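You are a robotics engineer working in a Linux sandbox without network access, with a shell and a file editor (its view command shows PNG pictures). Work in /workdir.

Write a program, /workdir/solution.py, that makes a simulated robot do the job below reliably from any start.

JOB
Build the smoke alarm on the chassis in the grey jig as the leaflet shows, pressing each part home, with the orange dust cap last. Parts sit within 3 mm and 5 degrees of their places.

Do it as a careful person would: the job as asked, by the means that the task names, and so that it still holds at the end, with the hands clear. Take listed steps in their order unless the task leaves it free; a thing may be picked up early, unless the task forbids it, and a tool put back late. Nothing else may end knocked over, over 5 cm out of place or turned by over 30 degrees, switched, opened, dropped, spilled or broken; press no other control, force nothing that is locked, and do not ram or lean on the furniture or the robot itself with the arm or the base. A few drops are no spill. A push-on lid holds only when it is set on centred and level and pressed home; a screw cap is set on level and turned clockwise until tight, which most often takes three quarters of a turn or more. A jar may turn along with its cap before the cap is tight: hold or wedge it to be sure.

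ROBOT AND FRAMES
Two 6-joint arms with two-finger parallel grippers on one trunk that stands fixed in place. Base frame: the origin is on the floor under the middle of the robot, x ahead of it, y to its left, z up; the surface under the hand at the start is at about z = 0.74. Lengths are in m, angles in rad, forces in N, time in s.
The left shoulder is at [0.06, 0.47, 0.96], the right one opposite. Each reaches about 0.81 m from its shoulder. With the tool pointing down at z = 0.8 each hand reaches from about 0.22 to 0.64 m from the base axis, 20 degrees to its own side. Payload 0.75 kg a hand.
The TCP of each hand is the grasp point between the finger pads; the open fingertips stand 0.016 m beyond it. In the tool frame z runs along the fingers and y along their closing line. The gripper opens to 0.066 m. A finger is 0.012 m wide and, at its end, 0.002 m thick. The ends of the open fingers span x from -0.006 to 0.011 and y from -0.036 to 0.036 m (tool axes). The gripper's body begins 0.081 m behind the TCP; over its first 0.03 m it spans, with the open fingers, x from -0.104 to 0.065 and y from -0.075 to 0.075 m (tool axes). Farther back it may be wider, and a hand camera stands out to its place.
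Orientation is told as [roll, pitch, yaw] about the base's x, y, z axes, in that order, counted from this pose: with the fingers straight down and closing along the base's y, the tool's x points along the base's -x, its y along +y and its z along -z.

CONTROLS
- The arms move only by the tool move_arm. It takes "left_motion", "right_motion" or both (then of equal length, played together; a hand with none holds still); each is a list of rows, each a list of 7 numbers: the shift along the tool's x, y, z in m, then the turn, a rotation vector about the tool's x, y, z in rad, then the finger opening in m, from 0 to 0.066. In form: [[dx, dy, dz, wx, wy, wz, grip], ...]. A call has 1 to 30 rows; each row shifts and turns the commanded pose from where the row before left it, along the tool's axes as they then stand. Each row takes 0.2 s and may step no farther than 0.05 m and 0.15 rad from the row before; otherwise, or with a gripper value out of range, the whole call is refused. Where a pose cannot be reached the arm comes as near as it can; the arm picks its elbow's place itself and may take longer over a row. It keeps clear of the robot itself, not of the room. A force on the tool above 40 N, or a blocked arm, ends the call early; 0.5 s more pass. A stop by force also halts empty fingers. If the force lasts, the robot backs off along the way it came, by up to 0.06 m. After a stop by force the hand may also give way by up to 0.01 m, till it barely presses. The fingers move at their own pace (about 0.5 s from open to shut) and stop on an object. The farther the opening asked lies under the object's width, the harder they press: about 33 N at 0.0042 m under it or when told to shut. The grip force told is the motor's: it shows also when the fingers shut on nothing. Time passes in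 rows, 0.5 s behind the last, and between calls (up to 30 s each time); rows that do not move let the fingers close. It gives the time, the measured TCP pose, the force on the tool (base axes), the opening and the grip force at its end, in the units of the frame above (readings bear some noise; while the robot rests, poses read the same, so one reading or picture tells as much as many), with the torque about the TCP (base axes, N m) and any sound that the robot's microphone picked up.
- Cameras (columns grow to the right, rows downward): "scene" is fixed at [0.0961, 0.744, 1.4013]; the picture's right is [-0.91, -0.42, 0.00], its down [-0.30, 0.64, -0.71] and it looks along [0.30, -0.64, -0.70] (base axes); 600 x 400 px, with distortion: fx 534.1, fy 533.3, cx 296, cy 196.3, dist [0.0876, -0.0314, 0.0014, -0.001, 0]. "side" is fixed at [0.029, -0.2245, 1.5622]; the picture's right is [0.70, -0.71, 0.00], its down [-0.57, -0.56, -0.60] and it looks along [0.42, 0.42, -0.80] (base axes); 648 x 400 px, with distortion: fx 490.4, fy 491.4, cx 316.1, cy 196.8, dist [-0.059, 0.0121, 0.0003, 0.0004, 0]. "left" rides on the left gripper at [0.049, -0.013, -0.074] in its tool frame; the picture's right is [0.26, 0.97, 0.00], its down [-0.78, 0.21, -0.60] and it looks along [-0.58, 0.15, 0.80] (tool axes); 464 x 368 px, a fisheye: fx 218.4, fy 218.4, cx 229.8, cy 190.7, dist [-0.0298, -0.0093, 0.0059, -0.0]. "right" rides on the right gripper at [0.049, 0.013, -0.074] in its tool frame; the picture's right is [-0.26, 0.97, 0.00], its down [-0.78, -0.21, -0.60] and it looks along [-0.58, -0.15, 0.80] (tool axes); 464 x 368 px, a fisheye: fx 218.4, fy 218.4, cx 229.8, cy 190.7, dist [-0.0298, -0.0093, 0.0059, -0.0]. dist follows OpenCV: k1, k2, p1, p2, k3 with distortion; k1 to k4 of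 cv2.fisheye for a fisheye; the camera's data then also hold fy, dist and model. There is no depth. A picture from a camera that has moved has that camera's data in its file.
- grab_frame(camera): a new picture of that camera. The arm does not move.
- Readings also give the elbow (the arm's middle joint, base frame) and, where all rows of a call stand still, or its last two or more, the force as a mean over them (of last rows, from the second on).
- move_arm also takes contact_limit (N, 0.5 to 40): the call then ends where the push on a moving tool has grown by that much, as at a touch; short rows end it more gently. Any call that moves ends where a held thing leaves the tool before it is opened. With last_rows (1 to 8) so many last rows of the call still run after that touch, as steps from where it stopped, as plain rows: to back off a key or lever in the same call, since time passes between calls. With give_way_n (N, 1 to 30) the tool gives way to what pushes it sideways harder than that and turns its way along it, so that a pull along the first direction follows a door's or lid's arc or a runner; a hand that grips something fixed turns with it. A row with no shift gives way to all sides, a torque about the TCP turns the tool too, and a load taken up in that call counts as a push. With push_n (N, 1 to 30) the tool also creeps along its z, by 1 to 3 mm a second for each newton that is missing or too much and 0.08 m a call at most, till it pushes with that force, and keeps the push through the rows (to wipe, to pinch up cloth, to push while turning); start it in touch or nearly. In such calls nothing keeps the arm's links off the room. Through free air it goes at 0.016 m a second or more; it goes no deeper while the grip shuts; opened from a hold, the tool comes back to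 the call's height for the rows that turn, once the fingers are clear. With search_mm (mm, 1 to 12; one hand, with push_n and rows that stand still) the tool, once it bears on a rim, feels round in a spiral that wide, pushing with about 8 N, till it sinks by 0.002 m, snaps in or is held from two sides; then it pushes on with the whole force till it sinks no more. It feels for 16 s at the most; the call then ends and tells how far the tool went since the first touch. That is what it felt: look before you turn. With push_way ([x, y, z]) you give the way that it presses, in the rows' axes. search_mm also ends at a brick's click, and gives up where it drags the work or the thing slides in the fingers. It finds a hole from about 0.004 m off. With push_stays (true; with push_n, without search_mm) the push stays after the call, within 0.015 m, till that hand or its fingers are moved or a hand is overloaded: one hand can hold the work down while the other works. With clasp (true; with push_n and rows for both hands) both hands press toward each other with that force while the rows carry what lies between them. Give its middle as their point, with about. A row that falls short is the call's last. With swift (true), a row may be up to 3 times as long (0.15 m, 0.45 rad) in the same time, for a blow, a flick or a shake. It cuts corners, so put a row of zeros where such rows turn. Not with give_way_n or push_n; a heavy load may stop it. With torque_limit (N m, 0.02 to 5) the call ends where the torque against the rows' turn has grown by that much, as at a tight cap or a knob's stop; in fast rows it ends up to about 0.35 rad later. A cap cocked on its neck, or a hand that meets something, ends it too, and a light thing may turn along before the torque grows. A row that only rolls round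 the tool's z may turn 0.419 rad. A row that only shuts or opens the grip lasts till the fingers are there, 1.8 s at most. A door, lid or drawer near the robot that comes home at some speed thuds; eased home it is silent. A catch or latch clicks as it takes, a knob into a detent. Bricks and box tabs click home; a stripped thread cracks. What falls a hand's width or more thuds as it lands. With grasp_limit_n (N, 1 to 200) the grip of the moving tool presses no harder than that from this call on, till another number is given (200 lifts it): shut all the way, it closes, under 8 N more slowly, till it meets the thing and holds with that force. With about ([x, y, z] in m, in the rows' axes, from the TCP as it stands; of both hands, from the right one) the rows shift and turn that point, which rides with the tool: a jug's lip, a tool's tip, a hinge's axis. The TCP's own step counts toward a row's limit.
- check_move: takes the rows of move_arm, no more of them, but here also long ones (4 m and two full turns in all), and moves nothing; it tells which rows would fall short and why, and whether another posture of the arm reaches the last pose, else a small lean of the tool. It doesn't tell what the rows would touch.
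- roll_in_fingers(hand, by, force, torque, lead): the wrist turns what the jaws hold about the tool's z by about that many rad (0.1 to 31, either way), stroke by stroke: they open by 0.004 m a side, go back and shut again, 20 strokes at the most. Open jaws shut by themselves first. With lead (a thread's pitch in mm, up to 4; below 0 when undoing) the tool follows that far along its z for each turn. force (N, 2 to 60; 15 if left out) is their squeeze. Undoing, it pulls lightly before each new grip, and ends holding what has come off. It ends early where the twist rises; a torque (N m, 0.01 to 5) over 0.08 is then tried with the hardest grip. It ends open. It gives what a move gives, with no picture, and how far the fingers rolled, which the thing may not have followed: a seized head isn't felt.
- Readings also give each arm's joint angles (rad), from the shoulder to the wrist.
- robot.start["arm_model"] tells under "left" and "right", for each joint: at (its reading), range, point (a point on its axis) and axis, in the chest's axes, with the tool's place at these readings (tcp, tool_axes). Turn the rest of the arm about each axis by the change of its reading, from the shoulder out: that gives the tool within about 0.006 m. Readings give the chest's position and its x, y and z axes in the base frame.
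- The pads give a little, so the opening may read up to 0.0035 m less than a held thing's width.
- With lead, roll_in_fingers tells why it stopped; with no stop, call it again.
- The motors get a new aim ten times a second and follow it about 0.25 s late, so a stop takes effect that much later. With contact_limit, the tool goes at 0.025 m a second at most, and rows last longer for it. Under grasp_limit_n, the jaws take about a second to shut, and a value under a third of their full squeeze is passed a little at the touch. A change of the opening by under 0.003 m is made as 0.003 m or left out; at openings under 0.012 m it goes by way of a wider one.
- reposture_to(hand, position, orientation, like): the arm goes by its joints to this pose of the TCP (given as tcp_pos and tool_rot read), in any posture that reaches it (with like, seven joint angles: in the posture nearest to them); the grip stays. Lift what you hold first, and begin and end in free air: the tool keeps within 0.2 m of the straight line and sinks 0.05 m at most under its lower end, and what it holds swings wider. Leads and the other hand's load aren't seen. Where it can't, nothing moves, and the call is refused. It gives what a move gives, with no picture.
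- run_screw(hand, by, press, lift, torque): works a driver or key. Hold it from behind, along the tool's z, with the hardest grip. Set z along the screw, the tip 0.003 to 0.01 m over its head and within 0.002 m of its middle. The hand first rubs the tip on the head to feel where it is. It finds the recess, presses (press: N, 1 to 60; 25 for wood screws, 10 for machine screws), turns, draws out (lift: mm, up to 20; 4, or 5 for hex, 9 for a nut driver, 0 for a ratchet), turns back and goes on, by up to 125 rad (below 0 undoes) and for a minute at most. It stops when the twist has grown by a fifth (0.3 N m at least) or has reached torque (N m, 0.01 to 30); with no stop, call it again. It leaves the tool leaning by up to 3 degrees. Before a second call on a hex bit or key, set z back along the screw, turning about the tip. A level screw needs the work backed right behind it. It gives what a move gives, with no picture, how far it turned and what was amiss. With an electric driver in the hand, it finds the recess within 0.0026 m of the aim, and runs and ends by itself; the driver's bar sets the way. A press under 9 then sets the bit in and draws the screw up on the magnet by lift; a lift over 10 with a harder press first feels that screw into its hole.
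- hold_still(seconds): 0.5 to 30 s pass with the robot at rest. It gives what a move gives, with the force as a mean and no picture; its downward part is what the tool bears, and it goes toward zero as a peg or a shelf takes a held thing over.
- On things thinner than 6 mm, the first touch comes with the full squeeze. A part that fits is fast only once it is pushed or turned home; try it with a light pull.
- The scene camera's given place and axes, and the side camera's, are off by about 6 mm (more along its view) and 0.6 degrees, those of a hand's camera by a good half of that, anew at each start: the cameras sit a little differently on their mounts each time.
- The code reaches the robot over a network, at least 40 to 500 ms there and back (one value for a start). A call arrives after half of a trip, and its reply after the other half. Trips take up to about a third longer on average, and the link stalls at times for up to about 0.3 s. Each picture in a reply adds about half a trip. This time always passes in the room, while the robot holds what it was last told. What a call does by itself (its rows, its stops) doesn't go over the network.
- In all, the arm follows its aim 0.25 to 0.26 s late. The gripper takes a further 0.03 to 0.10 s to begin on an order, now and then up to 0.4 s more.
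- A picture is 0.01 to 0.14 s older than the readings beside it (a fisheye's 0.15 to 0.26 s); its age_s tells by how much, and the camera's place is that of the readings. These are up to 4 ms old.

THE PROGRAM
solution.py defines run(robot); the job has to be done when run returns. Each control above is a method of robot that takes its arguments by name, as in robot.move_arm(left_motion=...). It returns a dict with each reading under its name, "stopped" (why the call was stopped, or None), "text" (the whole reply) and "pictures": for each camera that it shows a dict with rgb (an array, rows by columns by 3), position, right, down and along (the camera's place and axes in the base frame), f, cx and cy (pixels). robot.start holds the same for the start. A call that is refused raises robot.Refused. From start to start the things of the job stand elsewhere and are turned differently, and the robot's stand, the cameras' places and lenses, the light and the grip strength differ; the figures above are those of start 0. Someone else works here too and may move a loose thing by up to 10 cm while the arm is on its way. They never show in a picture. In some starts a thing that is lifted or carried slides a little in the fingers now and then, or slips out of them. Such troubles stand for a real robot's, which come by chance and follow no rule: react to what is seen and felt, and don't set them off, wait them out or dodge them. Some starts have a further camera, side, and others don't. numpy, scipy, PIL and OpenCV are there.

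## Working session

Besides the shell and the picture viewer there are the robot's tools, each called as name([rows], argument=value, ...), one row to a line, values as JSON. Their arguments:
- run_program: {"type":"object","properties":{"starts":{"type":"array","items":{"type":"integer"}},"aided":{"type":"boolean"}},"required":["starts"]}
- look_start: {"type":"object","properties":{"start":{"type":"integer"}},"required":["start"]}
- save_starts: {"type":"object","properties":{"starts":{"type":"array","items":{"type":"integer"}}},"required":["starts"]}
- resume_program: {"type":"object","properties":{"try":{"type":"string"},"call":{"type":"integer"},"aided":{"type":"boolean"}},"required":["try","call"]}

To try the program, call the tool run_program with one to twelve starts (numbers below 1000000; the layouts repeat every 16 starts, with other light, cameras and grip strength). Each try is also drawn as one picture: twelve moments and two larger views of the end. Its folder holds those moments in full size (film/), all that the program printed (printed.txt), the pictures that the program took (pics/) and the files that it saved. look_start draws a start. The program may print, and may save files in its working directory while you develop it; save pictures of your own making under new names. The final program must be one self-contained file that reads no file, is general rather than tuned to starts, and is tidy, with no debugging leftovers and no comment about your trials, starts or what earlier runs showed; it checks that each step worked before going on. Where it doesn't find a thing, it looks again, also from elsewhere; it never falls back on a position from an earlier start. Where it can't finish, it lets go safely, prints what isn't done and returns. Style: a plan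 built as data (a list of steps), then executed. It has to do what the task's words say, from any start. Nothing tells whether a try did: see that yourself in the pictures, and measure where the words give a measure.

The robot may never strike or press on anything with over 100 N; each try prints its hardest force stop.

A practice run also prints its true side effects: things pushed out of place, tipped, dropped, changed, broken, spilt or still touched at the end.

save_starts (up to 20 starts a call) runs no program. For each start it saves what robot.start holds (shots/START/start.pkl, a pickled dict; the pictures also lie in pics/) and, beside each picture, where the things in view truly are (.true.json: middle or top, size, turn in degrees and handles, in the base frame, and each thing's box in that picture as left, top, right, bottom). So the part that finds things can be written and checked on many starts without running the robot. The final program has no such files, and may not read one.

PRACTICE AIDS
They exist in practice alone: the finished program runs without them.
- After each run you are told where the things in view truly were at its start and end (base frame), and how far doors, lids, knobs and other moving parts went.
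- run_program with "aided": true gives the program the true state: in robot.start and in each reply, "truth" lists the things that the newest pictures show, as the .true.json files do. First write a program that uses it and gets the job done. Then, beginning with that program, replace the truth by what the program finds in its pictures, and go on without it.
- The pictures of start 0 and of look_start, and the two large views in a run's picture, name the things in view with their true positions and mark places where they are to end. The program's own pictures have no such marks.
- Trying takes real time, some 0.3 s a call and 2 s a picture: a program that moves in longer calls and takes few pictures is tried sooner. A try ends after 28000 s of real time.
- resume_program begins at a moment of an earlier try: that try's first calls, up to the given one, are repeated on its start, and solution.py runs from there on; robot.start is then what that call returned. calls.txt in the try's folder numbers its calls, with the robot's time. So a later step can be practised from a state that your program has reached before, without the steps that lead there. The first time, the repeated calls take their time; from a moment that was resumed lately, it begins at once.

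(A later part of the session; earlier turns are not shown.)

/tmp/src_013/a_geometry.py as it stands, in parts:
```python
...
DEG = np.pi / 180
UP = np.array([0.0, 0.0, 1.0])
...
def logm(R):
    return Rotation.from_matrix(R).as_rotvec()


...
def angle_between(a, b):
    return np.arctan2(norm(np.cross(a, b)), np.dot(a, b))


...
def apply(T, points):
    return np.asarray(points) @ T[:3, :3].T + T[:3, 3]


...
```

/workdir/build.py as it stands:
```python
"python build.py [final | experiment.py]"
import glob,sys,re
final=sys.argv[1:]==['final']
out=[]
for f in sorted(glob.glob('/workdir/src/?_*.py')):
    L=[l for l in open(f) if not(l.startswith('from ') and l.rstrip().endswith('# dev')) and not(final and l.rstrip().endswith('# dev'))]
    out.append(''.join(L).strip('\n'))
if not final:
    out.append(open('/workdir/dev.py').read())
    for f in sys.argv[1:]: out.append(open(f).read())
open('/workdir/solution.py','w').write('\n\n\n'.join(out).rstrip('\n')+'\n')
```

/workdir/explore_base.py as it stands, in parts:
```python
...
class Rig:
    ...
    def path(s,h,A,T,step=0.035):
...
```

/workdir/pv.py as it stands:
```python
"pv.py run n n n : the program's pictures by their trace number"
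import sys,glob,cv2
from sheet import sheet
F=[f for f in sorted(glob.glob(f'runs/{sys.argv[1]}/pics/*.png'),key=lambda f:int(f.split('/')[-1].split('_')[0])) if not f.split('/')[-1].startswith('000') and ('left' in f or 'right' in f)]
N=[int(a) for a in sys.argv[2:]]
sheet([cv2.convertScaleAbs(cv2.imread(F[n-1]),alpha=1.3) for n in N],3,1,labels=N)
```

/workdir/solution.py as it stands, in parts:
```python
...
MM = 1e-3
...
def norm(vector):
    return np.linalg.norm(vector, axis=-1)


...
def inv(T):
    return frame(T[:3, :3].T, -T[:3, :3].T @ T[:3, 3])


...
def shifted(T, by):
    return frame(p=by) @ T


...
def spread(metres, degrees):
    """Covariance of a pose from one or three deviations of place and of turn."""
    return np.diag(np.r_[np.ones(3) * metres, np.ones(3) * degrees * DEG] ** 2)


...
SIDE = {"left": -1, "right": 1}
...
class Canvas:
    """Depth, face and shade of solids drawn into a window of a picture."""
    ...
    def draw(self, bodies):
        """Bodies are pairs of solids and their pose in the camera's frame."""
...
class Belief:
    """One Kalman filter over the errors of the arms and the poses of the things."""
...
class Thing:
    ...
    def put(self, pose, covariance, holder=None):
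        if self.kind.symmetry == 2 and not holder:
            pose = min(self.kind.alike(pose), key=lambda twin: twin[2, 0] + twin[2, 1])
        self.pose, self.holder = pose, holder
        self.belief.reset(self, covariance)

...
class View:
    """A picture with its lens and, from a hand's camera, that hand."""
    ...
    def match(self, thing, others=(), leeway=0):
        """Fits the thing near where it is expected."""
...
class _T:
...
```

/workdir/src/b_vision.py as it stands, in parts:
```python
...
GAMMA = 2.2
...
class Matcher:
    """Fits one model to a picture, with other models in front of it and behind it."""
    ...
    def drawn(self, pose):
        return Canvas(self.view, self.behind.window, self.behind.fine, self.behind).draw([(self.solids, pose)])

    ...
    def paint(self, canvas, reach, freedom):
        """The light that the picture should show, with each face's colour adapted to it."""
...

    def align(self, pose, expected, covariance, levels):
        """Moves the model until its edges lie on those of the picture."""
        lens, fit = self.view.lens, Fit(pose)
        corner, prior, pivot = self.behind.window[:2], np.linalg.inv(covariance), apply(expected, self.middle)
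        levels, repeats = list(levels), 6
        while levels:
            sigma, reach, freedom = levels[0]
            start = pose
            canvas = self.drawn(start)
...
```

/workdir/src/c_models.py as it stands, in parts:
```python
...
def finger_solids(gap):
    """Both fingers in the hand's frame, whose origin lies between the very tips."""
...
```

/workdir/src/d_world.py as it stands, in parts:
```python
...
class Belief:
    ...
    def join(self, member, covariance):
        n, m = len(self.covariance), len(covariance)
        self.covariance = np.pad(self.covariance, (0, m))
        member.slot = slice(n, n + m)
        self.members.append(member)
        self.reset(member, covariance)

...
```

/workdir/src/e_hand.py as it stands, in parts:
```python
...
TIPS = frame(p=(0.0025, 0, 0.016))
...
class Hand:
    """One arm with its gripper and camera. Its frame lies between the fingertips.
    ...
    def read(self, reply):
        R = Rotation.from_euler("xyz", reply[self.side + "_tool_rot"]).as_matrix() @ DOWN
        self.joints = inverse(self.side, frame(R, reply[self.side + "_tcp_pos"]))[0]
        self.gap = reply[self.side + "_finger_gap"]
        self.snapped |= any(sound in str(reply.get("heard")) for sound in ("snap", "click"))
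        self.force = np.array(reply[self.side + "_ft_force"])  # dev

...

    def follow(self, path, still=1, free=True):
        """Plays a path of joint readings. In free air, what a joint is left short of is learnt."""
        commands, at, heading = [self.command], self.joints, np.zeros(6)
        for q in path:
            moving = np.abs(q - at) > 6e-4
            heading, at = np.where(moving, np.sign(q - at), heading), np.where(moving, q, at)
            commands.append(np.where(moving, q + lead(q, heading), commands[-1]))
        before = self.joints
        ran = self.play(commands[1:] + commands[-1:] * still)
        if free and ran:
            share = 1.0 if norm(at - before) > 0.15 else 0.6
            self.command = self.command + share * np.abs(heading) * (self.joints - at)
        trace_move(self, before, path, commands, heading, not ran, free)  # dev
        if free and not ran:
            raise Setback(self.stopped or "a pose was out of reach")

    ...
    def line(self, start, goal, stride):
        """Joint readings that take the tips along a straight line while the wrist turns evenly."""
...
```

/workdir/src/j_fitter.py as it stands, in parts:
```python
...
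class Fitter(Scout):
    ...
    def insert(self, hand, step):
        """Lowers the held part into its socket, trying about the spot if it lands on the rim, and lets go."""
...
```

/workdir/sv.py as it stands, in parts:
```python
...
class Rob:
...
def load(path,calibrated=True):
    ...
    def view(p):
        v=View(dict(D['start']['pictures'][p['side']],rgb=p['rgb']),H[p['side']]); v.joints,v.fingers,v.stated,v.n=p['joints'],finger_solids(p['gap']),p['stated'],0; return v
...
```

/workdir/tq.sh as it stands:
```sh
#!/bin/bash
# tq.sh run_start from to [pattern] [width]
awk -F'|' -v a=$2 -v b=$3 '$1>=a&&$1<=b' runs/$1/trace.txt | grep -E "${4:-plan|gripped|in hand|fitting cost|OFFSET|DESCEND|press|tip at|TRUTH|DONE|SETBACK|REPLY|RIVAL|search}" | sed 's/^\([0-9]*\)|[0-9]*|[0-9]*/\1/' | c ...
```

```bash
cd /workdir && cat > t30.py <<'E'
import pickle,numpy as np,sys,cv2
rows=[(r,k) for r in sys.argv[2:] for k in sys.argv[1].split(',')]
img=np.full((240*len(rows),1400,3),255,np.uint8)
for i,(r,k) in enumerate(rows):
    L=[P for kk,P in pickle.load(open(f'runs/{r}/log.pkl','rb')) if kk==k]; n=sum(len(P)+2 for P in L); x=10; oy=160+240*i; dx=1380/n
    for m in (-1,0,1): cv2.line(img,(0,oy+15*m),(1400,oy+15*m),(200,200,200))
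    cv2.putText(img,r+' '+k,(5,oy-140),0,0.6,(0,0,0))
    for P in L:
        for c,col in enumerate(((0,0,220),(0,150,0),(200,0,0))):
            Q=np.c_[x+dx*np.arange(len(P)),oy-15e3*P[:,c]].astype(np.int32); cv2.polylines(img,[Q],False,col,1,16)
            for p in Q: cv2.circle(img,tuple(map(int,p)),2,col,-1)
        x+=dx*(len(P)+2)
cv2.imwrite('v/a.png',img)
E
python t30.py C,D 019_start17 019_start20
```

```text
(no output)
```

View /workdir/v/a.png

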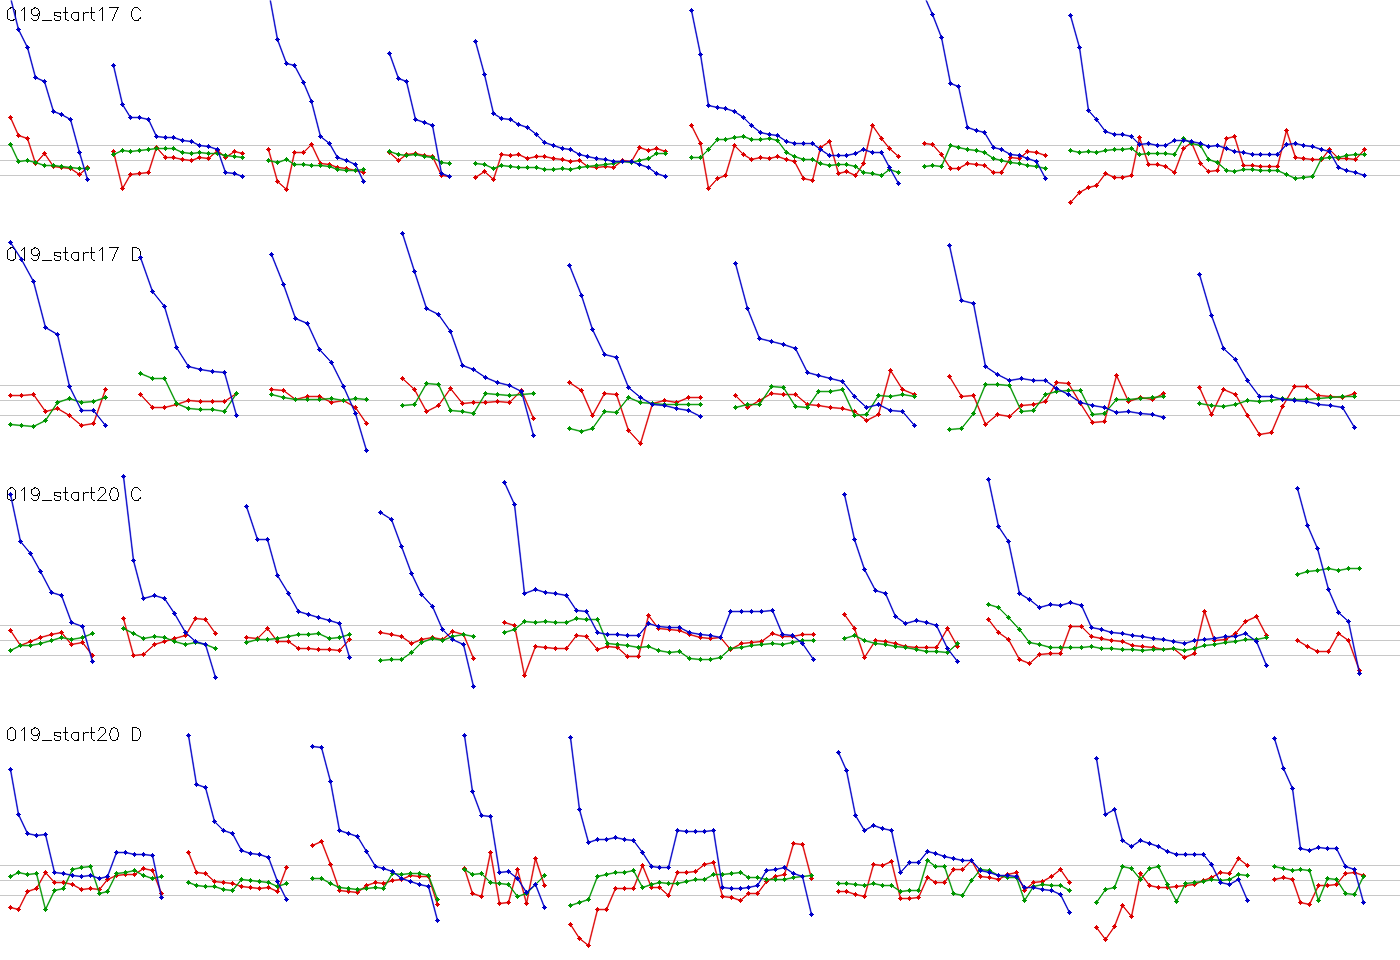

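```bash
cd /workdir && ./tq.sh 016_start19 32 42 'fit [0-9]* (chassis|circuit)' 110 | head -24; ./tq.sh 016_start17 46 200 'plan|gripped|in hand|fitting cost|DESCEND|press|tip at|DONE|SETBACK|REPLY' 120
```

```text
32   fit 32 chassis  px 1.81 e 0.77 c 0.87 d [-0.1 0.2 -0.4] [-0.1 0.2 -0.1]
33   fit 33 chassis  px 1.74 e 0.79 c 0.87 d [-0.1 -0.1 -0.3] [-0.2 0.1 0.1]
33   fit 33 circuit board held px 3.79 e 0.83 c 0.91 d [-0 0.2 -0] [-0.4 0.1 0.3]
34   fit 34 chassis  px 1.61 e 0.76 c 0.88 d [-0.1 -0.4 -0.1] [-0.2 -0.1 0.1]
34   fit 34 circuit board held px 3.79 e 0.82 c 0.84 d [0 -0.2 -0.3] [-0.7 0.4 0.4]
35   fit 35 chassis  px 1.61 e 0.77 c 0.88 d [-0.1 -0.2 -0.3] [-0.1 0.1 -0.1]
35   fit 35 circuit board held px 3.79 e 0.82 c 0.86 d [0 -0.1 -0.3] [-0.7 0.5 0.4]
36   fit 36 chassis  px 1.56 e 0.77 c 0.88 d [0 0.1 -0.3] [-0.1 0 0]
36   fit 36 circuit board held px 3.79 e 0.83 c 0.82 d [0 -0.2 -0.4] [-0.6 0.3 0.3]
37   fit 37 chassis  px 1.54 e 0.76 c 0.88 d [0 -0.3 -0.3] [-0.1 0 0.1]
37   fit 37 circuit board held px 3.79 e 0.83 c 0.81 d [0 -0.4 -0.5] [-0.8 0.3 0.3]
38   fit 38 chassis  px 1.55 e 0.78 c 0.88 d [-1.1 0.1 -0.4] [0 0.2 -0.2]
38   fit 38 circuit board held px 3.79 e 0.82 c 0.85 d [0 -0.1 -0.2] [-0.6 0.4 0.4]
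39   fit 39 chassis  px 1.54 e 0.78 c 0.87 d [0.9 -0 0.3] [-0 -0.2 0.1]
39   fit 39 circuit board held px 3.79 e 0.82 c 0.84 d [0 -0.1 -0.2] [-0.6 0.2 0.3]
40   fit 40 chassis  px 1.61 e 0.77 c 0.88 d [-0.1 -0.3 -0.4] [-0.1 -0.2 0.1]
41   fit 41 chassis  px 1.69 e 0.78 c 0.87 d [0.8 -0.5 0.2] [0.3 0.7 0.5]
42   fit 42 chassis  px 1.67 e 0.77 c 0.88 d [0.2 -0.4 -0.4] [-0 0.5 0.2]
42   fit 42 circuit board held px 3.79 e 0.81 c 0.78 d [-0.1 0.2 0.6] [-0.7 -0.7 0.2]
47 plan cell right cost 9.91 1.58 via [269 57 748]
50 gripped 14.7 hand in part [-0.13 -0.04 0.37] [-0.08 0.38 -0.04] lean 19.91
52 in hand [-0.55 0.24 -0.19] [0.97 0 -0.26] 14.7
55 plan cell left cost 0.57 0.52 via False
58 gripped 14.5 hand in part [0.1 0.65 0.8] [0.28 0.8 0.6] lean 1.18
60 in hand [-0.05 -0.34 -0.4] [-1 0.01 0.02] 14.5
60 fitting cost 0.05 lean 1.16
69 DESCEND [0 0]
71 REPLY heard: snap
71 press 10 [-1.2 0.9 9]
72 DONE cell [True False]
74 plan horn left cost 0.18 0.06 via False
77 gripped 14.3 hand in part [-0.51 0.1 5.91] [0.74 -0.34 0.11] lean 7.03
79 in hand [-1.16 -0.07 -2.34] [-0.13 -0 -0.99] 14.3
79 fitting cost 0.12 lean 7.36
87 DESCEND [0 0]
89 press 10 [-4.1 3.8 10.6]
89 REPLY heard: snap
89 press 22 [0 -1.2 19.3]
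90 DONE horn [True False]
92 plan smoke chamber left cost 1.16 0.65 via False
95 gripped 32.8 hand in part [2.09 -2.03 16.14] [-1.36 1.8 -2.57] lean 15.16
97 in hand [-0.8 -0.19 -2.29] [-0.27 0 -0.96] 32.8
97 fitting cost 0.53 lean 15.19
102 DESCEND [0 0]
104 press 10 [2.6 -2.7 12.3]
104 REPLY heard: snap
104 press 22 [9 -10.2 18.8]
105 DONE smoke chamber [True False]
107 plan insect screen right cost 8.45 0 via [269 57 749.5]
110 gripped 37.2 hand in part [0.35 -0.29 12.17] [-0.35 0.3 -1.67] lean 0.88
112 in hand [-0.53 0.06 -1.93] [0.02 -0.01 -1] 37.2
115 plan insect screen left cost 1.41 0 via False
118 gripped 37.2 hand in part [-0.41 -0.58 10.85] [-0.38 0.6 -0.35] lean 0.38
120 in hand [0.66 -0.18 -2.15] [0 0 -1] 37.2
120 fitting cost 0.01 lean 0.43
126 DESCEND [0 0]
128 in hand [0.79 -0.19 -2.29] [0 0 -1] 36.3
128 fitting cost 0.36 lean 0.52
137 DESCEND [0 0]
139 press 10 [5.3 -6.2 11.6]
139 press 22 [6.1 -6.6 24.2]
143 press 14 [-0.8 0.6 15.3]
143 tip at [2.09 -1.37 2.27] False
143 press 22 [5.8 -5.6 19.7]
143 tip at [1.57 -0.7 0.08] False
143 press 30 [3.8 -3.5 31]
143 tip at [2.68 -1.68 1.31] False
143 DONE insect screen [False False]
```

save_starts(starts=[27,31,100,101,102,103,104,105,106,107,108,109,110,111,112,113,114,115,116,117])

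```text
shots/27: start.pkl, pics/000_scene.true.json, pics/000_right.true.json, pics/000_left.true.json, pics/000_side.true.json
shots/31: start.pkl, pics/000_scene.true.json, pics/000_right.true.json, pics/000_left.true.json, pics/000_side.true.json
shots/100: start.pkl, pics/000_scene.true.json, pics/000_right.true.json, pics/000_left.true.json, pics/000_side.true.json
shots/101: start.pkl, pics/000_scene.true.json, pics/000_right.true.json, pics/000_left.true.json, pics/000_side.true.json
shots/102: start.pkl, pics/000_scene.true.json, pics/000_right.true.json, pics/000_left.true.json, pics/000_side.true.json
shots/103: start.pkl, pics/000_scene.true.json, pics/000_right.true.json, pics/000_left.true.json, pics/000_side.true.json
shots/104: start.pkl, pics/000_scene.true.json, pics/000_right.true.json, pics/000_left.true.json, pics/000_side.true.json
shots/105: start.pkl, pics/000_scene.true.json, pics/000_right.true.json, pics/000_left.true.json, pics/000_side.true.json
shots/106: start.pkl, pics/000_scene.true.json, pics/000_right.true.json, pics/000_left.true.json, pics/000_side.true.json
shots/107: start.pkl, pics/000_scene.true.json, pics/000_right.true.json, pics/000_left.true.json, pics/000_side.true.json
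shots/108: start.pkl, pics/000_scene.true.json, pics/000_right.true.json, pics/000_left.true.json, pics/000_side.true.json
shots/109: start.pkl, pics/000_scene.true.json, pics/000_right.true.json, pics/000_left.true.json, pics/000_side.true.json
shots/110: start.pkl, pics/000_scene.true.json, pics/000_right.true.json, pics/000_left.true.json, pics/000_side.true.json
shots/111: start.pkl, pics/000_scene.true.json, pics/000_right.true.json, pics/000_left.true.json, pics/000_side.true.json
shots/112: start.pkl, pics/000_scene.true.json, pics/000_right.true.json, pics/000_left.true.json, pics/000_side.true.json
shots/113: start.pkl, pics/000_scene.true.json, pics/000_right.true.json, pics/000_left.true.json, pics/000_side.true.json
shots/114: start.pkl, pics/000_scene.true.json, pics/000_right.true.json, pics/000_left.true.json, pics/000_side.true.json
shots/115: start.pkl, pics/000_scene.true.json, pics/000_right.true.json, pics/000_left.true.json, pics/000_side.true.json
shots/116: start.pkl, pics/000_scene.true.json, pics/000_right.true.json, pics/000_left.true.json, pics/000_side.true.json
shots/117: start.pkl, pics/000_scene.true.json, pics/000_right.true.json, pics/000_left.true.json, pics/000_side.true.json
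```

```bash
cd /workdir && cat t21.py | head -50; cat t22.py | head -40; python pv.py 016_start27 1 3 4 6 25 26
```

```text
import sys; sys.path.insert(0,'src')
import glob,json,cv2,numpy as np
from b_vision import *
from sheet import sheet
out=[];lab=[]
for run,items in (('013_start17',[(range(60,64),(275,140,8),-180),(range(93,97),(274,137,8),92),(range(104,150),(404,323,8),68),(range(77,160),(463,90,30),91)]),('013_start19',[(range(61,64),(349,80,8),134),(range(90,94),(267,132,8),-68),(range(74,140),(513,140,30),90)])):
  F=[f for f in sorted(glob.glob(f'runs/{run}/pics/*.png'),key=lambda f:int(f.split('/')[-1].split('_')[0])) if not f.split('/')[-1].startswith('000') and ('left' in f or 'right' in f)]
  for ns,p,yaw in items:
    p=np.array(p)*MM+TABLE*UP; y=rz(yaw*DEG)[:,1]; c=[]
    for n in ns:
      if n>len(F): break
      j=json.load(open(F[n-1][:-4]+'.json')); d=np.array(j['position'])-p
      if d@y/norm(d)<-0.25 and norm(d)<0.25: c.append((d@y/norm(d)**2,n,j))
    for _,n,j in sorted(c,key=lambda a:a[0])[:3]:
      im=cv2.imread(F[n-1]); j['rgb']=im; L=Lens(j); R=np.array([j['right'],j['down'],j['along']]); u,v=L.project(R@(p-j['position'])).astype(int)
      if 45<u<420 and 45<v<320: out.append(cv2.resize(cv2.convertScaleAbs(im[v-45:v+45,u-45:u+45],alpha=1.5),(300,300),interpolation=cv2.INTER_CUBIC)); lab.append(f'{run[-2:]} {n}')
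print(lab); sheet(out,4,1,labels=lab)
import pickle,sys,numpy as np,glob
np.set_printoptions(precision=2,suppress=True,linewidth=190)
rows=[[] for _ in range(6)]; rev=[[] for _ in range(6)]; still=[[] for _ in range(6)]
for f in glob.glob(sys.argv[1]):
    M=pickle.load(open(f,'rb'))
    for a,m in zip(M,M[1:]):
        if a['side']!=m['side'] or not(a['free'] and m['free']) or a['stopped'] or m['stopped'] or np.abs(m['goal']-m['before']).max()>.08: continue
        long=np.linalg.norm(a['goal']-a['before'])>.15
        for j in range(6):
            want,cmd,got=(m['goal']-m['before'])[j]*1e3,(m['c1']-m['c0'])[j]*1e3,(m['after']-m['before'])[j]*1e3
            e=(a['after']-a['goal'])[j]*1e3; h=m['heading'][j]
            if h==0: still[j].append(got)
            elif h==a['heading'][j] and cmd*h>0: rows[j].append((long,want*h,cmd*h,got*h,e*h))
            elif h==-a['heading'][j]: rev[j].append((long,want*h,cmd*h,got*h,e*h))
for j in range(6):
  print('joint',j,'still',len(still[j]),np.std(still[j]).round(1))
  for nm,R in (('same',rows),('rev',rev)):
    for long in (1,0):
        A=np.array([r[1:] for r in R[j] if r[0]==long])
        if len(A)<6: continue
        X=np.c_[np.ones(len(A)),A[:,3]]; c=np.linalg.lstsq(X,A[:,2]-A[:,1],rcond=None)[0]
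        print('  ',nm,'long' if long else 'short',len(A),'got-cmd = c+a*e',c,'res %.1f'%np.std(A[:,2]-A[:,1]-X@c),'err mean %.1f sd %.1f'%((A[:,2]-A[:,0]).mean(),(A[:,2]-A[:,0]).std()),'e sd %.1f'%A[:,3].std())
```

View /workdir/v/a.png

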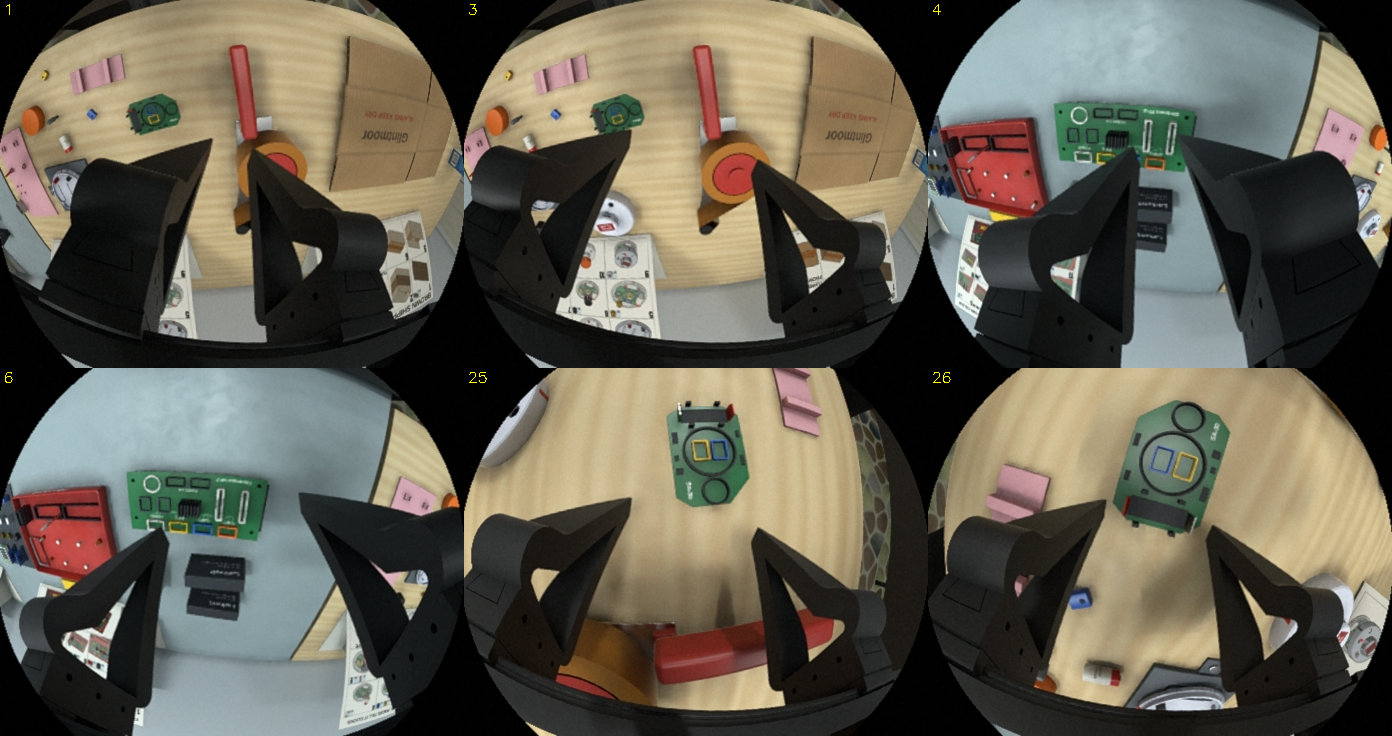

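```bash
cd /workdir && cp -r src /tmp/src_016 && python - <<'E'
import re
p='src/e_hand.py'; s=open(p).read()
s=s.replace('''    def follow(self, path, still=1, free=True):''','''    def find_fingers(self, view):
        """Shifts the model of the fingers until it covers the dark part of the picture."""
        grey = view.rgb.max(-1)
        dark = np.where(grey < 0.45 * np.percentile(grey[view.lens.clear], 75), 1, -2) * view.lens.clear

        def overlap(pose):
            return dark[Canvas(view, (0, 0, *view.lens.size), 1).draw([(view.fingers, pose)]).face > 0].sum()

        pose = inv(self.mount) @ TIPS
        for stride in np.array([3, 3, 2, 2, 1, 1, 1]) * MM:
            for axis in pose[:3, :3].T:
                pose = max((shifted(pose, axis * stride * way) for way in (0, -1, 1)), key=overlap)
        self.fingers.put(pose, spread(2 * MM, 0.4), self)

    def follow(self, path, still=1, free=True):''')
open(p,'w').write(s)
E
cat > t31.py <<'E'
import sys,pickle,glob,time,types,os
os.system('python build.py'); exec(open('solution.py').read()); _T.save=False
np.set_printoptions(precision=1,suppress=True,sign=' ')
for d in sorted(glob.glob('shots/*'),key=lambda s:int(s[6:]))[int(sys.argv[1])::2]:
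    R=types.SimpleNamespace(start=pickle.load(open(d+'/start.pkl','rb'))); out=''
    for side in SIDE:
        h=Hand(R,Belief(),side); v=View(R.start['pictures'][side],h); v.n=0
        off=lambda P:(inv(TIPS)@h.mount@P)[:3,3]/MM
        f0=v.match(h.fingers); t=time.time(); h.find_fingers(v); t=time.time()-t; a=off(h.fingers.pose); f=v.match(h.fingers)
        out+=' | %s %s e%.2f c%.2f old %.1f'%(a,off(f.pose),f.edges,f.colour,norm(off(f0.pose)-off(f.pose)))
    print(d[6:],out)
print(t)
E
python t31.py 0 > o1.txt & sleep 1; python t31.py 1 > o2.txt; wait; cat o1.txt o2.txt
```

```text
0  | [ 1. -3.  4.] [ 0.7 -2.8  4.9] e0.83 c0.99 old 0.1 | [ 6. -1.  1.] [ 5.7 -1.6  2. ] e0.77 c0.99 old 0.1
2  | [ 1.  2. -1.] [ 0.5  2.5  0.2] e0.83 c0.99 old 0.1 | [ 3. -2.  4.] [ 3.  -2.4  4.7] e0.79 c0.99 old 0.1
4  | [-2.  4.  7.] [-1.5  3.5  6.5] e0.83 c0.99 old 0.1 | [-1.  3.  4.] [-1.1  3.2  4.5] e0.82 c0.99 old 0.0
6  | [ 1.  2.  2.] [ 1.7  1.8  1.5] e0.84 c0.99 old 0.0 | [-2. -0.  4.] [-1.8 -0.4  3.5] e0.75 c0.99 old 0.1
8  | [-6.  2.  6.] [-5.5  2.   5.3] e0.85 c0.99 old 0.1 | [ 2.  3.  3.] [ 2.4  3.3  3.1] e0.74 c0.99 old 0.1
10  | [ 7. -2. -3.] [ 7.3 -2.2 -2.4] e0.80 c0.99 old 0.1 | [ 1.  2.  4.] [ 1.   1.8  4.5] e0.76 c0.99 old 0.1
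12  | [ 5.  2.  3.] [ 4.8  2.   3.3] e0.80 c0.99 old 2.7 | [ 3.  0. -1.] [ 2.8  0.3 -0.6] e0.75 c0.99 old 0.1
14  | [ 2. -0.  1.] [ 2.5  0.1  0.9] e0.85 c0.99 old 0.1 | [ 4.  3. -1.] [ 4.5  2.5 -1.1] e0.81 c0.99 old 0.1
27  | [-6.  1. 13.] [-6.   1.2 16.6] e0.84 c0.99 old 21.9 | [ 3.  3.  1.] [ 3.   2.1  1.6] e0.77 c0.99 old 0.1
100  | [ 2.  2. -2.] [ 2.1  1.5 -1.4] e0.85 c0.99 old 0.0 | [-0. -4. -1.] [-0.7 -4.3 -0.1] e0.82 c0.99 old 0.1
102  | [-3.  2.  6.] [-2.5  2.   5.9] e0.85 c0.99 old 0.1 | [-6. -2.  7.] [-5.5 -2.2  7.5] e0.86 c0.99 old 0.1
104  | [ 1. -2. -3.] [ 1.4 -1.9 -2.5] e0.84 c0.99 old 0.0 | [-2.  2. -0.] [-2.1  1.8  0.2] e0.75 c0.99 old 0.1
106  | [-3. -4.  3.] [-3.4 -4.1  3.8] e0.84 c0.99 old 0.0 | [  2.   3. -10.] [ 2.5  3.  -9.6] e0.87 c0.99 old 0.1
108  | [-1. -1.  3.] [-0.7 -0.2  2.6] e0.86 c0.99 old 0.1 | [-1. -2.  7.] [-1.1 -1.8  8.3] e0.83 c0.99 old 0.0
110  | [ 1.  0.  0.] [ 1.2 -0.1  0.1] e0.84 c0.99 old 0.1 | [10.  0. -5.] [10.8 -0.8 -5. ] e0.77 c0.98 old 5.1
112  | [-1. -2.  2.] [-0.6 -1.5  2.1] e0.82 c0.99 old 0.1 | [-1.  1.  2.] [-1.4  0.9  2. ] e0.77 c0.99 old 0.1
114  | [-1. -4.  3.] [-1.4 -3.5  3.1] e0.85 c0.99 old 0.1 | [ 6. -1. -3.] [ 6.2 -1.3 -2.4] e0.72 c0.99 old 0.1
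116  | [-1. -1.  2.] [-1.4 -0.4  1.5] e0.83 c0.99 old 0.0 | [ 2. -1. -2.] [ 2.5 -1.5 -1.5] e0.81 c0.99 old 0.1
0.7281246185302734
1  | [-0.  1.  0.] [-0.6  1.   0.8] e0.84 c0.99 old 0.1 | [ 4. -0.  2.] [ 4.5  0.6  2. ] e0.78 c0.99 old 0.1
3  | [-1.  0.  2.] [-0.8  0.1  2.4] e0.87 c0.99 old 0.1 | [ 4.  2.  3.] [ 4.5  2.3  3.2] e0.72 c0.99 old 1.2
5  | [-1. -3.  4.] [-0.5 -2.2  3.7] e0.84 c0.99 old 0.1 | [-3.  4.  3.] [-3.5  4.   3.5] e0.78 c0.99 old 0.1
7  | [ 0. -5. -4.] [-0.2 -4.7 -3.7] e0.85 c0.99 old 0.1 | [-0. -6.  5.] [ 0.3 -6.4  6. ] e0.78 c0.99 old 1.0
9  | [-0. -4.  3.] [-0.3 -4.1  3.6] e0.81 c0.99 old 0.1 | [ 2.  5.  4.] [ 2.5  4.9  4.1] e0.80 c0.99 old 0.2
11  | [-2. -4.  6.] [-2.8 -4.2  6.5] e0.83 c0.99 old 0.0 | [-5.  0.  2.] [-4.9 -0.4  2. ] e0.85 c0.99 old 0.1
13  | [-3.  0.  0.] [-2.5  1.  -1. ] e0.84 c0.99 old 0.0 | [ 5.  4. -5.] [ 5.1  4.4 -4.4] e0.75 c0.99 old 0.1
15  | [ 5. -2. -4.] [ 5.5 -1.8 -3.6] e0.80 c0.99 old 0.0 | [-1. -3.  5.] [-0.4 -3.6  5.6] e0.75 c0.99 old 0.2
31  | [-3.  0.  2.] [-3.6  0.6  2.5] e0.85 c0.99 old 0.1 | [-3. -0.  7.] [-2.3 -0.9  6.6] e0.82 c0.99 old 0.1
101  | [ 6.  0.  1.] [ 6.2 -0.8  1. ] e0.82 c0.99 old 0.8 | [ 0. -1. -3.] [-0.3 -1.6 -2.5] e0.76 c0.99 old 0.2
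103  | [ 5. -3.  0.] [ 5.4 -2.8 -0.3] e0.83 c0.99 old 0.1 | [ 0.  1.  2.] [-0.7  1.2  2.8] e0.84 c0.99 old 0.0
105  | [-0. -3.  0.] [ 0.4 -3.  -0.2] e0.79 c0.99 old 0.1 | [ 3.  7. -1.] [ 3.   6.2 -0.3] e0.80 c0.99 old 0.2
107  | [-1. -2. -1.] [-0.3 -1.6 -1.2] e0.81 c0.99 old 0.1 | [-5. -2.  7.] [-4.6 -2.5  7.6] e0.81 c0.99 old 0.1
109  | [-3.  1.  8.] [-2.4  1.2  8.2] e0.83 c0.99 old 0.1 | [-1. -1. -1.] [-1.4 -1.7 -0.5] e0.78 c0.99 old 0.1
111  | [ 1. -3. -1.] [ 0.7 -3.1 -0.9] e0.81 c0.99 old 0.0 | [ 0.  2. -1.] [ 0.   1.5 -0.5] e0.78 c0.99 old 0.1
113  | [ 1.  3.  1.] [ 1.2  3.3  0.8] e0.83 c0.99 old 0.1 | [ 2. -0. -1.] [ 2.3 -0.1 -1. ] e0.77 c0.99 old 0.0
115  | [ 2.  1. -1.] [ 2.   1.5 -0.1] e0.85 c0.99 old 0.1 | [ 6.  0. -4.] [ 5.1 -0.2 -3.1] e0.77 c0.99 old 0.1
117  | [ 3.  2.  5.] [ 3.3  1.7  5.5] e0.83 c0.99 old 0.1 | [ 3.  3.  8.] [ 3.3  3.   9.5] e0.75 c0.99 old 2.7
0.7731468677520752
```

```bash
cd /workdir && cat > rp.py <<'E'
"offline replay of logged fits"
import sys,pickle,glob,json,types,os
sys.path.insert(0,'/workdir/src')
import builtins; builtins.trace=builtins.trace_fit=lambda *a,**k:None
from j_fitter import *
import c_models
np.set_printoptions(precision=2,suppress=True,sign=' ',linewidth=170)
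KINDS={k.name:k for k in vars(c_models).values() if isinstance(k,Kind)}
class Run:
    def __init__(s,name):
        s.name=name; s.fits=pickle.load(open(f'runs/{name}/fits.pkl','rb'))
        s.F=[f for f in sorted(glob.glob(f'runs/{name}/pics/*.png'),key=lambda f:int(f.split('/')[-1].split('_')[0])) if not f.split('/')[-1].startswith('000') and ('left' in f or 'right' in f)]
    def view(s,f):
        p=s.F[f['n']-1]; j=json.load(open(p[:-4]+'.json')); j['rgb']=cv2.imread(p)[:,:,::-1].copy(); v=View(j); v.stated=f['camera']; v.fingers=finger_solids(f['gap']); return v
    def matcher(s,f,solids=None,pose=None,margin=16,swap={}):
        v=s.view(f); k=KINDS[f['name']]
        bodies=[(swap.get(n) or KINDS[n].solids[int(n in('parts holder','board rest')):],P) for n,P in f['others']]+[(v.fingers,f['fingers'])]
        return Matcher(v,solids or k.solids,k.middle,f['pose'] if pose is None else pose,bodies,margin,UP if k.round else None)
def overlay(m,pose,z=3):
    P=100*m.paint(m.drawn(pose),2,0.2)**(1/GAMMA)
    return cv2.resize(np.clip(np.hstack([m.real,P])[:,:,::-1]*1.3,0,255).astype(np.uint8),None,fx=z,fy=z,interpolation=cv2.INTER_CUBIC)
E
cat > t32.py <<'E'
from rp import *
for name in ('016_start17','016_start27'):
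    R=Run(name); C={f['n']:f for f in R.fits if f['name']=='chassis'}; out=[]
    for f in R.fits:
        if f['name']=='circuit board' and not f['held'] and f['n'] in C and f['n']>45:
            T=inv(C[f['n']]['pose'])@f['pose']; eye=inv(C[f['n']]['pose'])[:3,3]
            out.append(np.r_[f['n'],T[:3,3]/MM,logm(T[:3,:3])/DEG,eye/MM,f['edges'],len(f['others'])])
    out=np.array(out); print(name); print(out[::max(1,len(out)//9)].round(1))
E
python t32.py; cat par_board.json | head -c 900
```

```text
016_start17
[[ 61.   -0.3  -0.8  22.5  -0.3  -0.4   0.2 -18.2 -53.3 156.7   0.8   2. ]
 [ 66.   -0.4  -0.8  22.2   0.    0.    0.4 -17.6 -52.5 137.3   0.8   2. ]
 [ 71.   -0.3  -0.8  22.3  -0.4   0.5  -0.3 -15.6 -52.3 129.9   0.8   2. ]
 [ 83.   -0.   -1.   22.2   0.1  -0.2  -0.   -5.8 -57.1 123.8   0.9   3. ]
 [ 88.   -0.1  -1.   22.2  -0.1  -0.5  -0.   -5.3 -54.2 118.    0.8   3. ]
 [100.   -0.9  -0.5  21.9   0.6  -0.9   0.6 -59.8 -48.  125.6   0.8   4. ]
 [105.   -1.4  -0.9  22.1  -0.1  -0.    0.8 -56.4 -48.3 116.1   0.8   4. ]
 [125.   -1.4  -0.8  23.2  -0.4   1.1   0.7 -35.  -35.7 159.8   0.8   5. ]
 [131.    1.2  -0.   21.8  -0.4   0.6  -0.3  52.   -3.6 160.5   0.8   5. ]
 [136.    0.7  -0.   21.6   0.1   0.7  -0.2  53.7  -4.  154.9   0.8   5. ]
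 [141.    1.    0.   22.8  -0.5   0.9  -0.1  33.9  -1.7 195.1   0.8   5. ]]
016_start27
[]
{"t": 1.6, "xl": -39.53, "xr": 39.76, "y": 27.3, "a1": -31.43, "a2": 16.98, "b1": 22.07, "b2": 10.12, "c1": 31.77, "c2": -17.21, "d1": -31.53, "d2": -17.19, "ri": 17.47, "ro": 19.27, "rh": 3.17, "hx": 30.3, "hi": 8.38, "ho": 9.49, "hh": 5.38, "sy": 6.74, "sw": 6.15, "sd": 4.19, "st": 1.58, "sh": 5.48, "cx": -30.19, "cw": 12.02, "cl": 36.43, "ch": 2.7, "ey": 18.92, "ew": 10.41, "et": 0.88, "eh": 14.53, "qx": 9.81, "qy": 10.91, "qw": 2.17, "qd": 3.54, "qh": 7.81, "m1x": -13.66, "m1y": 23.28, "m1w": 5.64, "m1d": 2.7, "m2x": 8.14, "m2y": 23.74, "m2w": 7.69, "m2d": 2.53, "m3x": -11.7, "m3y": -23.47, "m3w": 8.41, "m3d": 4.04, "m4x": 4.12, "m4y": -23.85, "m4w": 3.45, "m4d": 2.75, "m5x": 14.0, "m5y": -22.91, "m5w": 4.63, "m5d": 4.82, "mh": 3.76}
```

```bash
cd /workdir && python - <<'E'
import json,glob
seen={}
for f in glob.glob('shots/*/pics/*scene.true.json'):
    for t in json.load(open(f))['things']:
        seen.setdefault(t['name'],[]).append(t)
for n in ('alarm chassis','small circuit board','alarm cover','orange dust cap','red light pipe','test plunger','insect screen','smoke chamber','brass horn','lithium cell','yellow light sensor'):
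    print(n,{tuple(t.get('size',())) for t in seen[n]}.__repr__()[:200])
print(seen['alarm chassis'][0])
E
for r in 17 27 20 31; do grep -h "TRUTH" runs/016_start$r/trace.txt | awk '!s[$3 $4 $5 $6 $7]++' | cut -d' ' -f2- | cut -c1-100 | head -14; done
```

```text
alarm chassis {(0.101, 0.101, 0.021)}
small circuit board {(0.082, 0.055, 0.015)}
alarm cover {(0.101, 0.101, 0.049)}
orange dust cap {(0.054, 0.054, 0.021)}
red light pipe {(0.006, 0.006, 0.031)}
test plunger {(0.009, 0.009, 0.032)}
insect screen {(0.038, 0.038, 0.019)}
smoke chamber {(0.034, 0.034, 0.026)}
brass horn {(0.016, 0.016, 0.014)}
lithium cell {(0.016, 0.034, 0.016)}
yellow light sensor {(0.012, 0.008, 0.016)}
{'name': 'alarm chassis', 'centre': [0.52, 0.14, 0.758], 'size': [0.101, 0.101, 0.021], 'yaw': -90.0, 'tilt': 0, 'foot_top_z': [0.748, 0.769], 'box': [341, 214, 397, 253]}
TRUTH circuit board [349 -43 22] -154 5 est-truth [0.6 -0.6 1.8] z axis [-0.09 0.02 1]
TRUTH circuit board [469 90 29] -90 0 est-truth [0.6 0.5 1.2] z axis [0.02 -0.02 1]
TRUTH circuit board [470 90 27] -90 0 est-truth [0 0.6 0.7] z axis [0 -0 1]
TRUTH cell [572 -53 8] 172 0 est-truth [1 0.5 0] z axis [-0.13 -0.99 -0]
TRUTH cell [275 58 8] -180 10 est-truth [-0.1 -0.8 0] z axis [-0.02 -1 -0]
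TRUTH cell [470 120 31] -90 8 est-truth [-0.2 0.2 0.6] z axis [1 0 -0]
TRUTH horn [353 148 7] -163 0 est-truth [-0.6 -0.5 -0] z axis [0 0 1]
TRUTH horn [471 59 29] -163 0 est-truth [-1.4 0.7 0.7] z axis [0 -0 1]
TRUTH smoke chamber [473 -13 19] -103 0 est-truth [-1 0.1 -0.1] z axis [-0 0 1]
TRUTH smoke chamber [469 91 35] -109 0 est-truth [-0.3 -0 0.4] z axis [0 -0 1]
TRUTH insect screen [451 -83 15] -74 0 est-truth [-1.3 0.9 0.5] z axis [-0 0 1]
TRUTH insect screen [275 56 9] -6 0 est-truth [-1.6 1.4 0.5] z axis [0 -0 1]
TRUTH insect screen [469 91 34] 144 0 est-truth [-0.3 0.8 -0.6] z axis [0.02 -0.02 1]
TRUTH circuit board [361 302 7] 97 0 est-truth [-2.3 0.4 0.2] z axis [-0 0 1]
TRUTH circuit board [360 303 7] 97 0 est-truth [-2.2 0.5 0.3] z axis [0 -0 1]
TRUTH circuit board [362 301 7] 97 0 est-truth [-1.9 0.2 0.3] z axis [0 0 1]
TRUTH circuit board [371 295 7] 100 0 est-truth [-2.8 0.1 0.3] z axis [0 0.01 1]
TRUTH circuit board [372 295 7] 100 0 est-truth [-2 0.7 0.3] z axis [0 0 1]
TRUTH circuit board [374 294 7] 101 0 est-truth [-2.5 -0.1 0.3] z axis [0 0 1]
TRUTH circuit board [377 293 7] 102 0 est-truth [-2.8 -0.3 0.3] z axis [0 0 1]
TRUTH circuit board [387 291 7] 91 0 est-truth [-1.9 0.6 0.3] z axis [0 0 1]
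TRUTH circuit board [395 288 7] 91 0 est-truth [-2.8 0.1 0.3] z axis [0 0 1]
TRUTH circuit board [398 285 7] 93 0 est-truth [-2.7 -0.2 0.3] z axis [0 0.01 1]
TRUTH circuit board [408 284 7] 84 0 est-truth [-1 -0.1 0.3] z axis [0 0 1]
TRUTH circuit board [412 283 7] 84 0 est-truth [-3.2 -0.4 0.3] z axis [0 0 1]
TRUTH blue emitter [430 182 4] 125 90 est-truth [-0.4 -2.7 -9.4] z axis [0.03 -0.09 -1]
TRUTH yellow sensor [236 113 4] 38 90 est-truth [-0.4 -0.8 0.1] z axis [0.61 -0.79 0]
TRUTH light pipe [410 -246 21] 90 0 est-truth [-1 -1.8 0.5] z axis [0 0 1]
TRUTH light pipe [487 -79 32] 109 0 est-truth [-0.6 -1.1 -0.3] z axis [-0.02 0.06 1]
TRUTH test plunger [395 201 16] -142 0 est-truth [0.6 1.8 -0.1] z axis [-0 -0 1]
TRUTH test plunger [270 -2 16] -134 0 est-truth [-0.8 1.5 0] z axis [-0 0 1]
TRUTH test plunger [486 -40 33] -158 0 est-truth [-0.4 0.8 -2.2] z axis [0.07 -0.05 1]
TRUTH test plunger [465 -45 20] -84 94 est-truth [-18.6 6.9 14] z axis [0 -0 1]
TRUTH cover [505 164 24] -89 0 est-truth [-38.3 0.2 0.6] z axis [-0 -0 1]
TRUTH cover [506 164 24] -89 0 est-truth [-38.6 -0 0.6] z axis [0.01 0 1]
TRUTH cover [505 163 24] -89 0 est-truth [-38.2 0.9 0.6] z axis [0 0 1]
TRUTH cover [504 163 24] -89 0 est-truth [-38.5 -0 0.6] z axis [0 0 1]
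TRUTH cover [503 162 24] -90 0 est-truth [-38.6 -0.3 0.6] z axis [0 0 1]
TRUTH cover [504 162 24] -90 0 est-truth [-38.7 0.3 0.6] z axis [0 0 1]
TRUTH cover [506 162 24] -90 0 est-truth [-39.2 0.1 0.6] z axis [0 0 1]
TRUTH cover [503 161 24] -90 0 est-truth [-38.3 -0.4 0.6] z axis [0.01 0 1]
TRUTH test plunger [357 141 16] 50 0 est-truth [-0.2 0 -0] z axis [-0 0 1]
TRUTH test plunger [436 109 33] 56 0 est-truth [1.2 0.6 -2.3] z axis [-0.07 -0.01 1]
TRUTH light pipe [406 -105 21] 89 0 est-truth [0.4 2.2 0.5] z axis [-0 -0 1]
TRUTH light pipe [278 99 3] 127 90 est-truth [5.7 5 -5.3] z axis [0.07 -0.05 1]
TRUTH cover [503 245 24] -52 0 est-truth [-0.5 -0.3 0.5] z axis [-0 -0 1]
TRUTH cover [504 245 24] -52 0 est-truth [-0.6 -0.5 0.5] z axis [-0 -0 1]
TRUTH cover [506 245 24] -52 0 est-truth [-0.7 -1.3 0.6] z axis [0 -0 1]
TRUTH cover [503 246 24] -52 0 est-truth [-0.2 -0.1 0.5] z axis [0 -0 1]
TRUTH cover [505 246 24] -52 0 est-truth [-1 -0.1 0.6] z axis [0 0 1]
TRUTH cover [503 247 24] -52 0 est-truth [-0.2 -0.2 0.6] z axis [0 0 1]
TRUTH cover [502 247 24] -52 0 est-truth [-0.1 0.1 0.6] z axis [0 -0 1]
TRUTH cover [504 246 24] -52 0 est-truth [-1 -0 0.6] z axis [0 0 1]
TRUTH cover [502 245 24] -53 0 est-truth [-0.6 0.1 0.6] z axis [0 0 1]
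TRUTH cover [501 244 24] -53 0 est-truth [0.4 -0.1 0.6] z axis [0 -0 1]
```

```bash
cd /workdir && cat > t33.py <<'E'
from rp import *
import collections
for name in sys.argv[1:]:
    R=Run(name); D=collections.defaultdict(list)
    for f in R.fits:
        if f['held'] and f['name']!='fingers':
            k=KINDS[f['name']]; H=inv(f['fingers']); a,b=H@f['expected'],H@f['pose']
            D[f['name']].append('%d:%s %.0f° e%.2f'%(f['n'],(apply(b,k.middle)-apply(a,k.middle)).__mul__(1e3).round(1).tolist(),angle_between(a[:3,2],b[:3,2])/DEG,f['edges']))
    for k in D:
        if k!='circuit board': print(name[-2:],k,' '.join(D[k][:13]).replace(', ',',').replace('e0.','e'))
E
python t33.py 016_start17 016_start20 016_start31
```

```text
17 cell 51:[0.2,0.4,-0.9] 1° e77 52:[-0.0,-0.0,-0.2] 0° e80 53:[-0.1,-0.1,0.2] 0° e86 59:[-0.1,-0.7,-0.8] 1° e58 60:[-1.0,-0.4,0.5] 2° e74 61:[-0.3,-0.0,0.2] 3° e80 63:[-0.1,-0.3,-0.2] 6° e61 64:[0.4,-0.4,-1.6] 9° e64 65:[0.4,-0.2,-1.5] 9° e63 66:[0.4,-0.3,-1.4] 9° e57 67:[0.1,-0.4,-0.9] 8° e58 68:[-0.2,-0.0,-0.0] 4° e60 69:[0.5,-0.4,-1.7] 10° e55
17 horn 78:[-0.8,0.0,0.8] 3° e87 79:[-0.5,0.1,1.0] 1° e94 80:[-0.8,0.2,1.1] 2° e77 82:[-0.5,0.2,0.9] 2° e84 83:[-0.1,0.1,0.2] 2° e82 84:[1.4,-0.3,-1.7] 5° e76 85:[0.1,-0.0,0.2] 4° e82 86:[1.1,-0.3,-1.3] 4° e75 87:[1.1,-0.2,-1.4] 4° e78 90:[0.2,-0.1,0.0] 2° e80
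17 smoke chamber 96:[-3.6,-0.3,-1.6] 0° e97 97:[-0.4,0.1,-0.0] 1° e96 98:[0.7,-0.1,-0.6] 1° e93 100:[0.8,-0.2,-0.7] 1° e94 101:[2.3,-0.6,-2.5] 2° e95 102:[0.9,-0.3,-0.9] 1° e96 105:[6.5,-1.4,-8.1] 11° e87
17 insect screen 111:[-0.3,0.2,-1.7] 1° e78 112:[0.4,0.1,-1.0] 0° e81 113:[-0.0,-0.3,0.4] 1° e74 119:[0.1,-0.3,-0.3] 0° e80 120:[0.1,-0.0,-0.1] 0° e76 121:[0.1,-0.1,-0.2] 1° e82 123:[0.2,-0.2,-0.5] 0° e86 124:[0.4,-0.2,-0.6] 1° e86 125:[0.3,-0.2,-0.7] 0° e86 126:[0.3,-0.2,-0.7] 0° e86 128:[0.2,-0.0,-0.3] 0° e83 129:[0.2,-0.3,-0.3] 1° e76 131:[0.1,-0.2,-0.3] 0° e79
20 light pipe 29:[-0.2,0.1,-0.8] 3° e85 30:[-2.0,0.3,-0.1] 7° e86 31:[-0.2,0.0,0.2] 4° e94 33:[0.7,0.4,-0.2] 1° e88 34:[0.6,0.4,-0.1] 1° e87 35:[0.5,0.4,-0.3] 2° e88 36:[0.5,0.3,-0.4] 2° e89 37:[0.4,0.3,-0.0] 2° e91 38:[0.2,0.3,-0.1] 3° e92 39:[0.5,0.3,-0.4] 2° e92 42:[0.8,0.1,0.2] 2° e90
20 test plunger 51:[0.0,0.2,0.2] 5° e90 52:[-0.3,0.1,0.5] 3° e92 53:[-0.2,0.1,0.6] 1° e92 59:[-1.0,-0.5,1.1] 3° e95 60:[-0.9,-0.5,1.3] 2° e94 61:[-0.0,0.0,1.8] 2° e93 63:[0.0,0.1,0.9] 5° e95 64:[-0.2,-0.0,0.4] 20° e78 65:[-0.4,0.2,1.1] 19° e76 66:[-0.5,-0.1,2.1] 3° e93 67:[0.5,0.3,-0.1] 5° e93 68:[-0.2,0.0,1.3] 4° e94 69:[0.7,0.8,-2.5] 17° e77
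31 test plunger 29:[0.7,-0.4,-2.2] 4° e97 30:[-0.2,-0.1,0.1] 1° e96 31:[0.6,-0.2,-1.3] 2° e93 33:[1.6,-0.5,-2.8] 2° e89 34:[1.1,-0.3,-2.1] 2° e85 35:[1.2,-0.4,-2.1] 2° e89 36:[2.4,-0.2,-2.1] 3° e80 37:[0.6,-0.1,-2.1] 4° e95 38:[3.1,-1.1,-3.5] 3° e91 39:[3.5,-1.1,-1.8] 10° e90 42:[3.1,-0.3,-3.9] 1° e93
31 light pipe 51:[0.1,0.2,-1.0] 3° e76 52:[-1.3,0.4,-0.6] 8° e96 53:[0.1,0.3,-0.4] 4° e93
```

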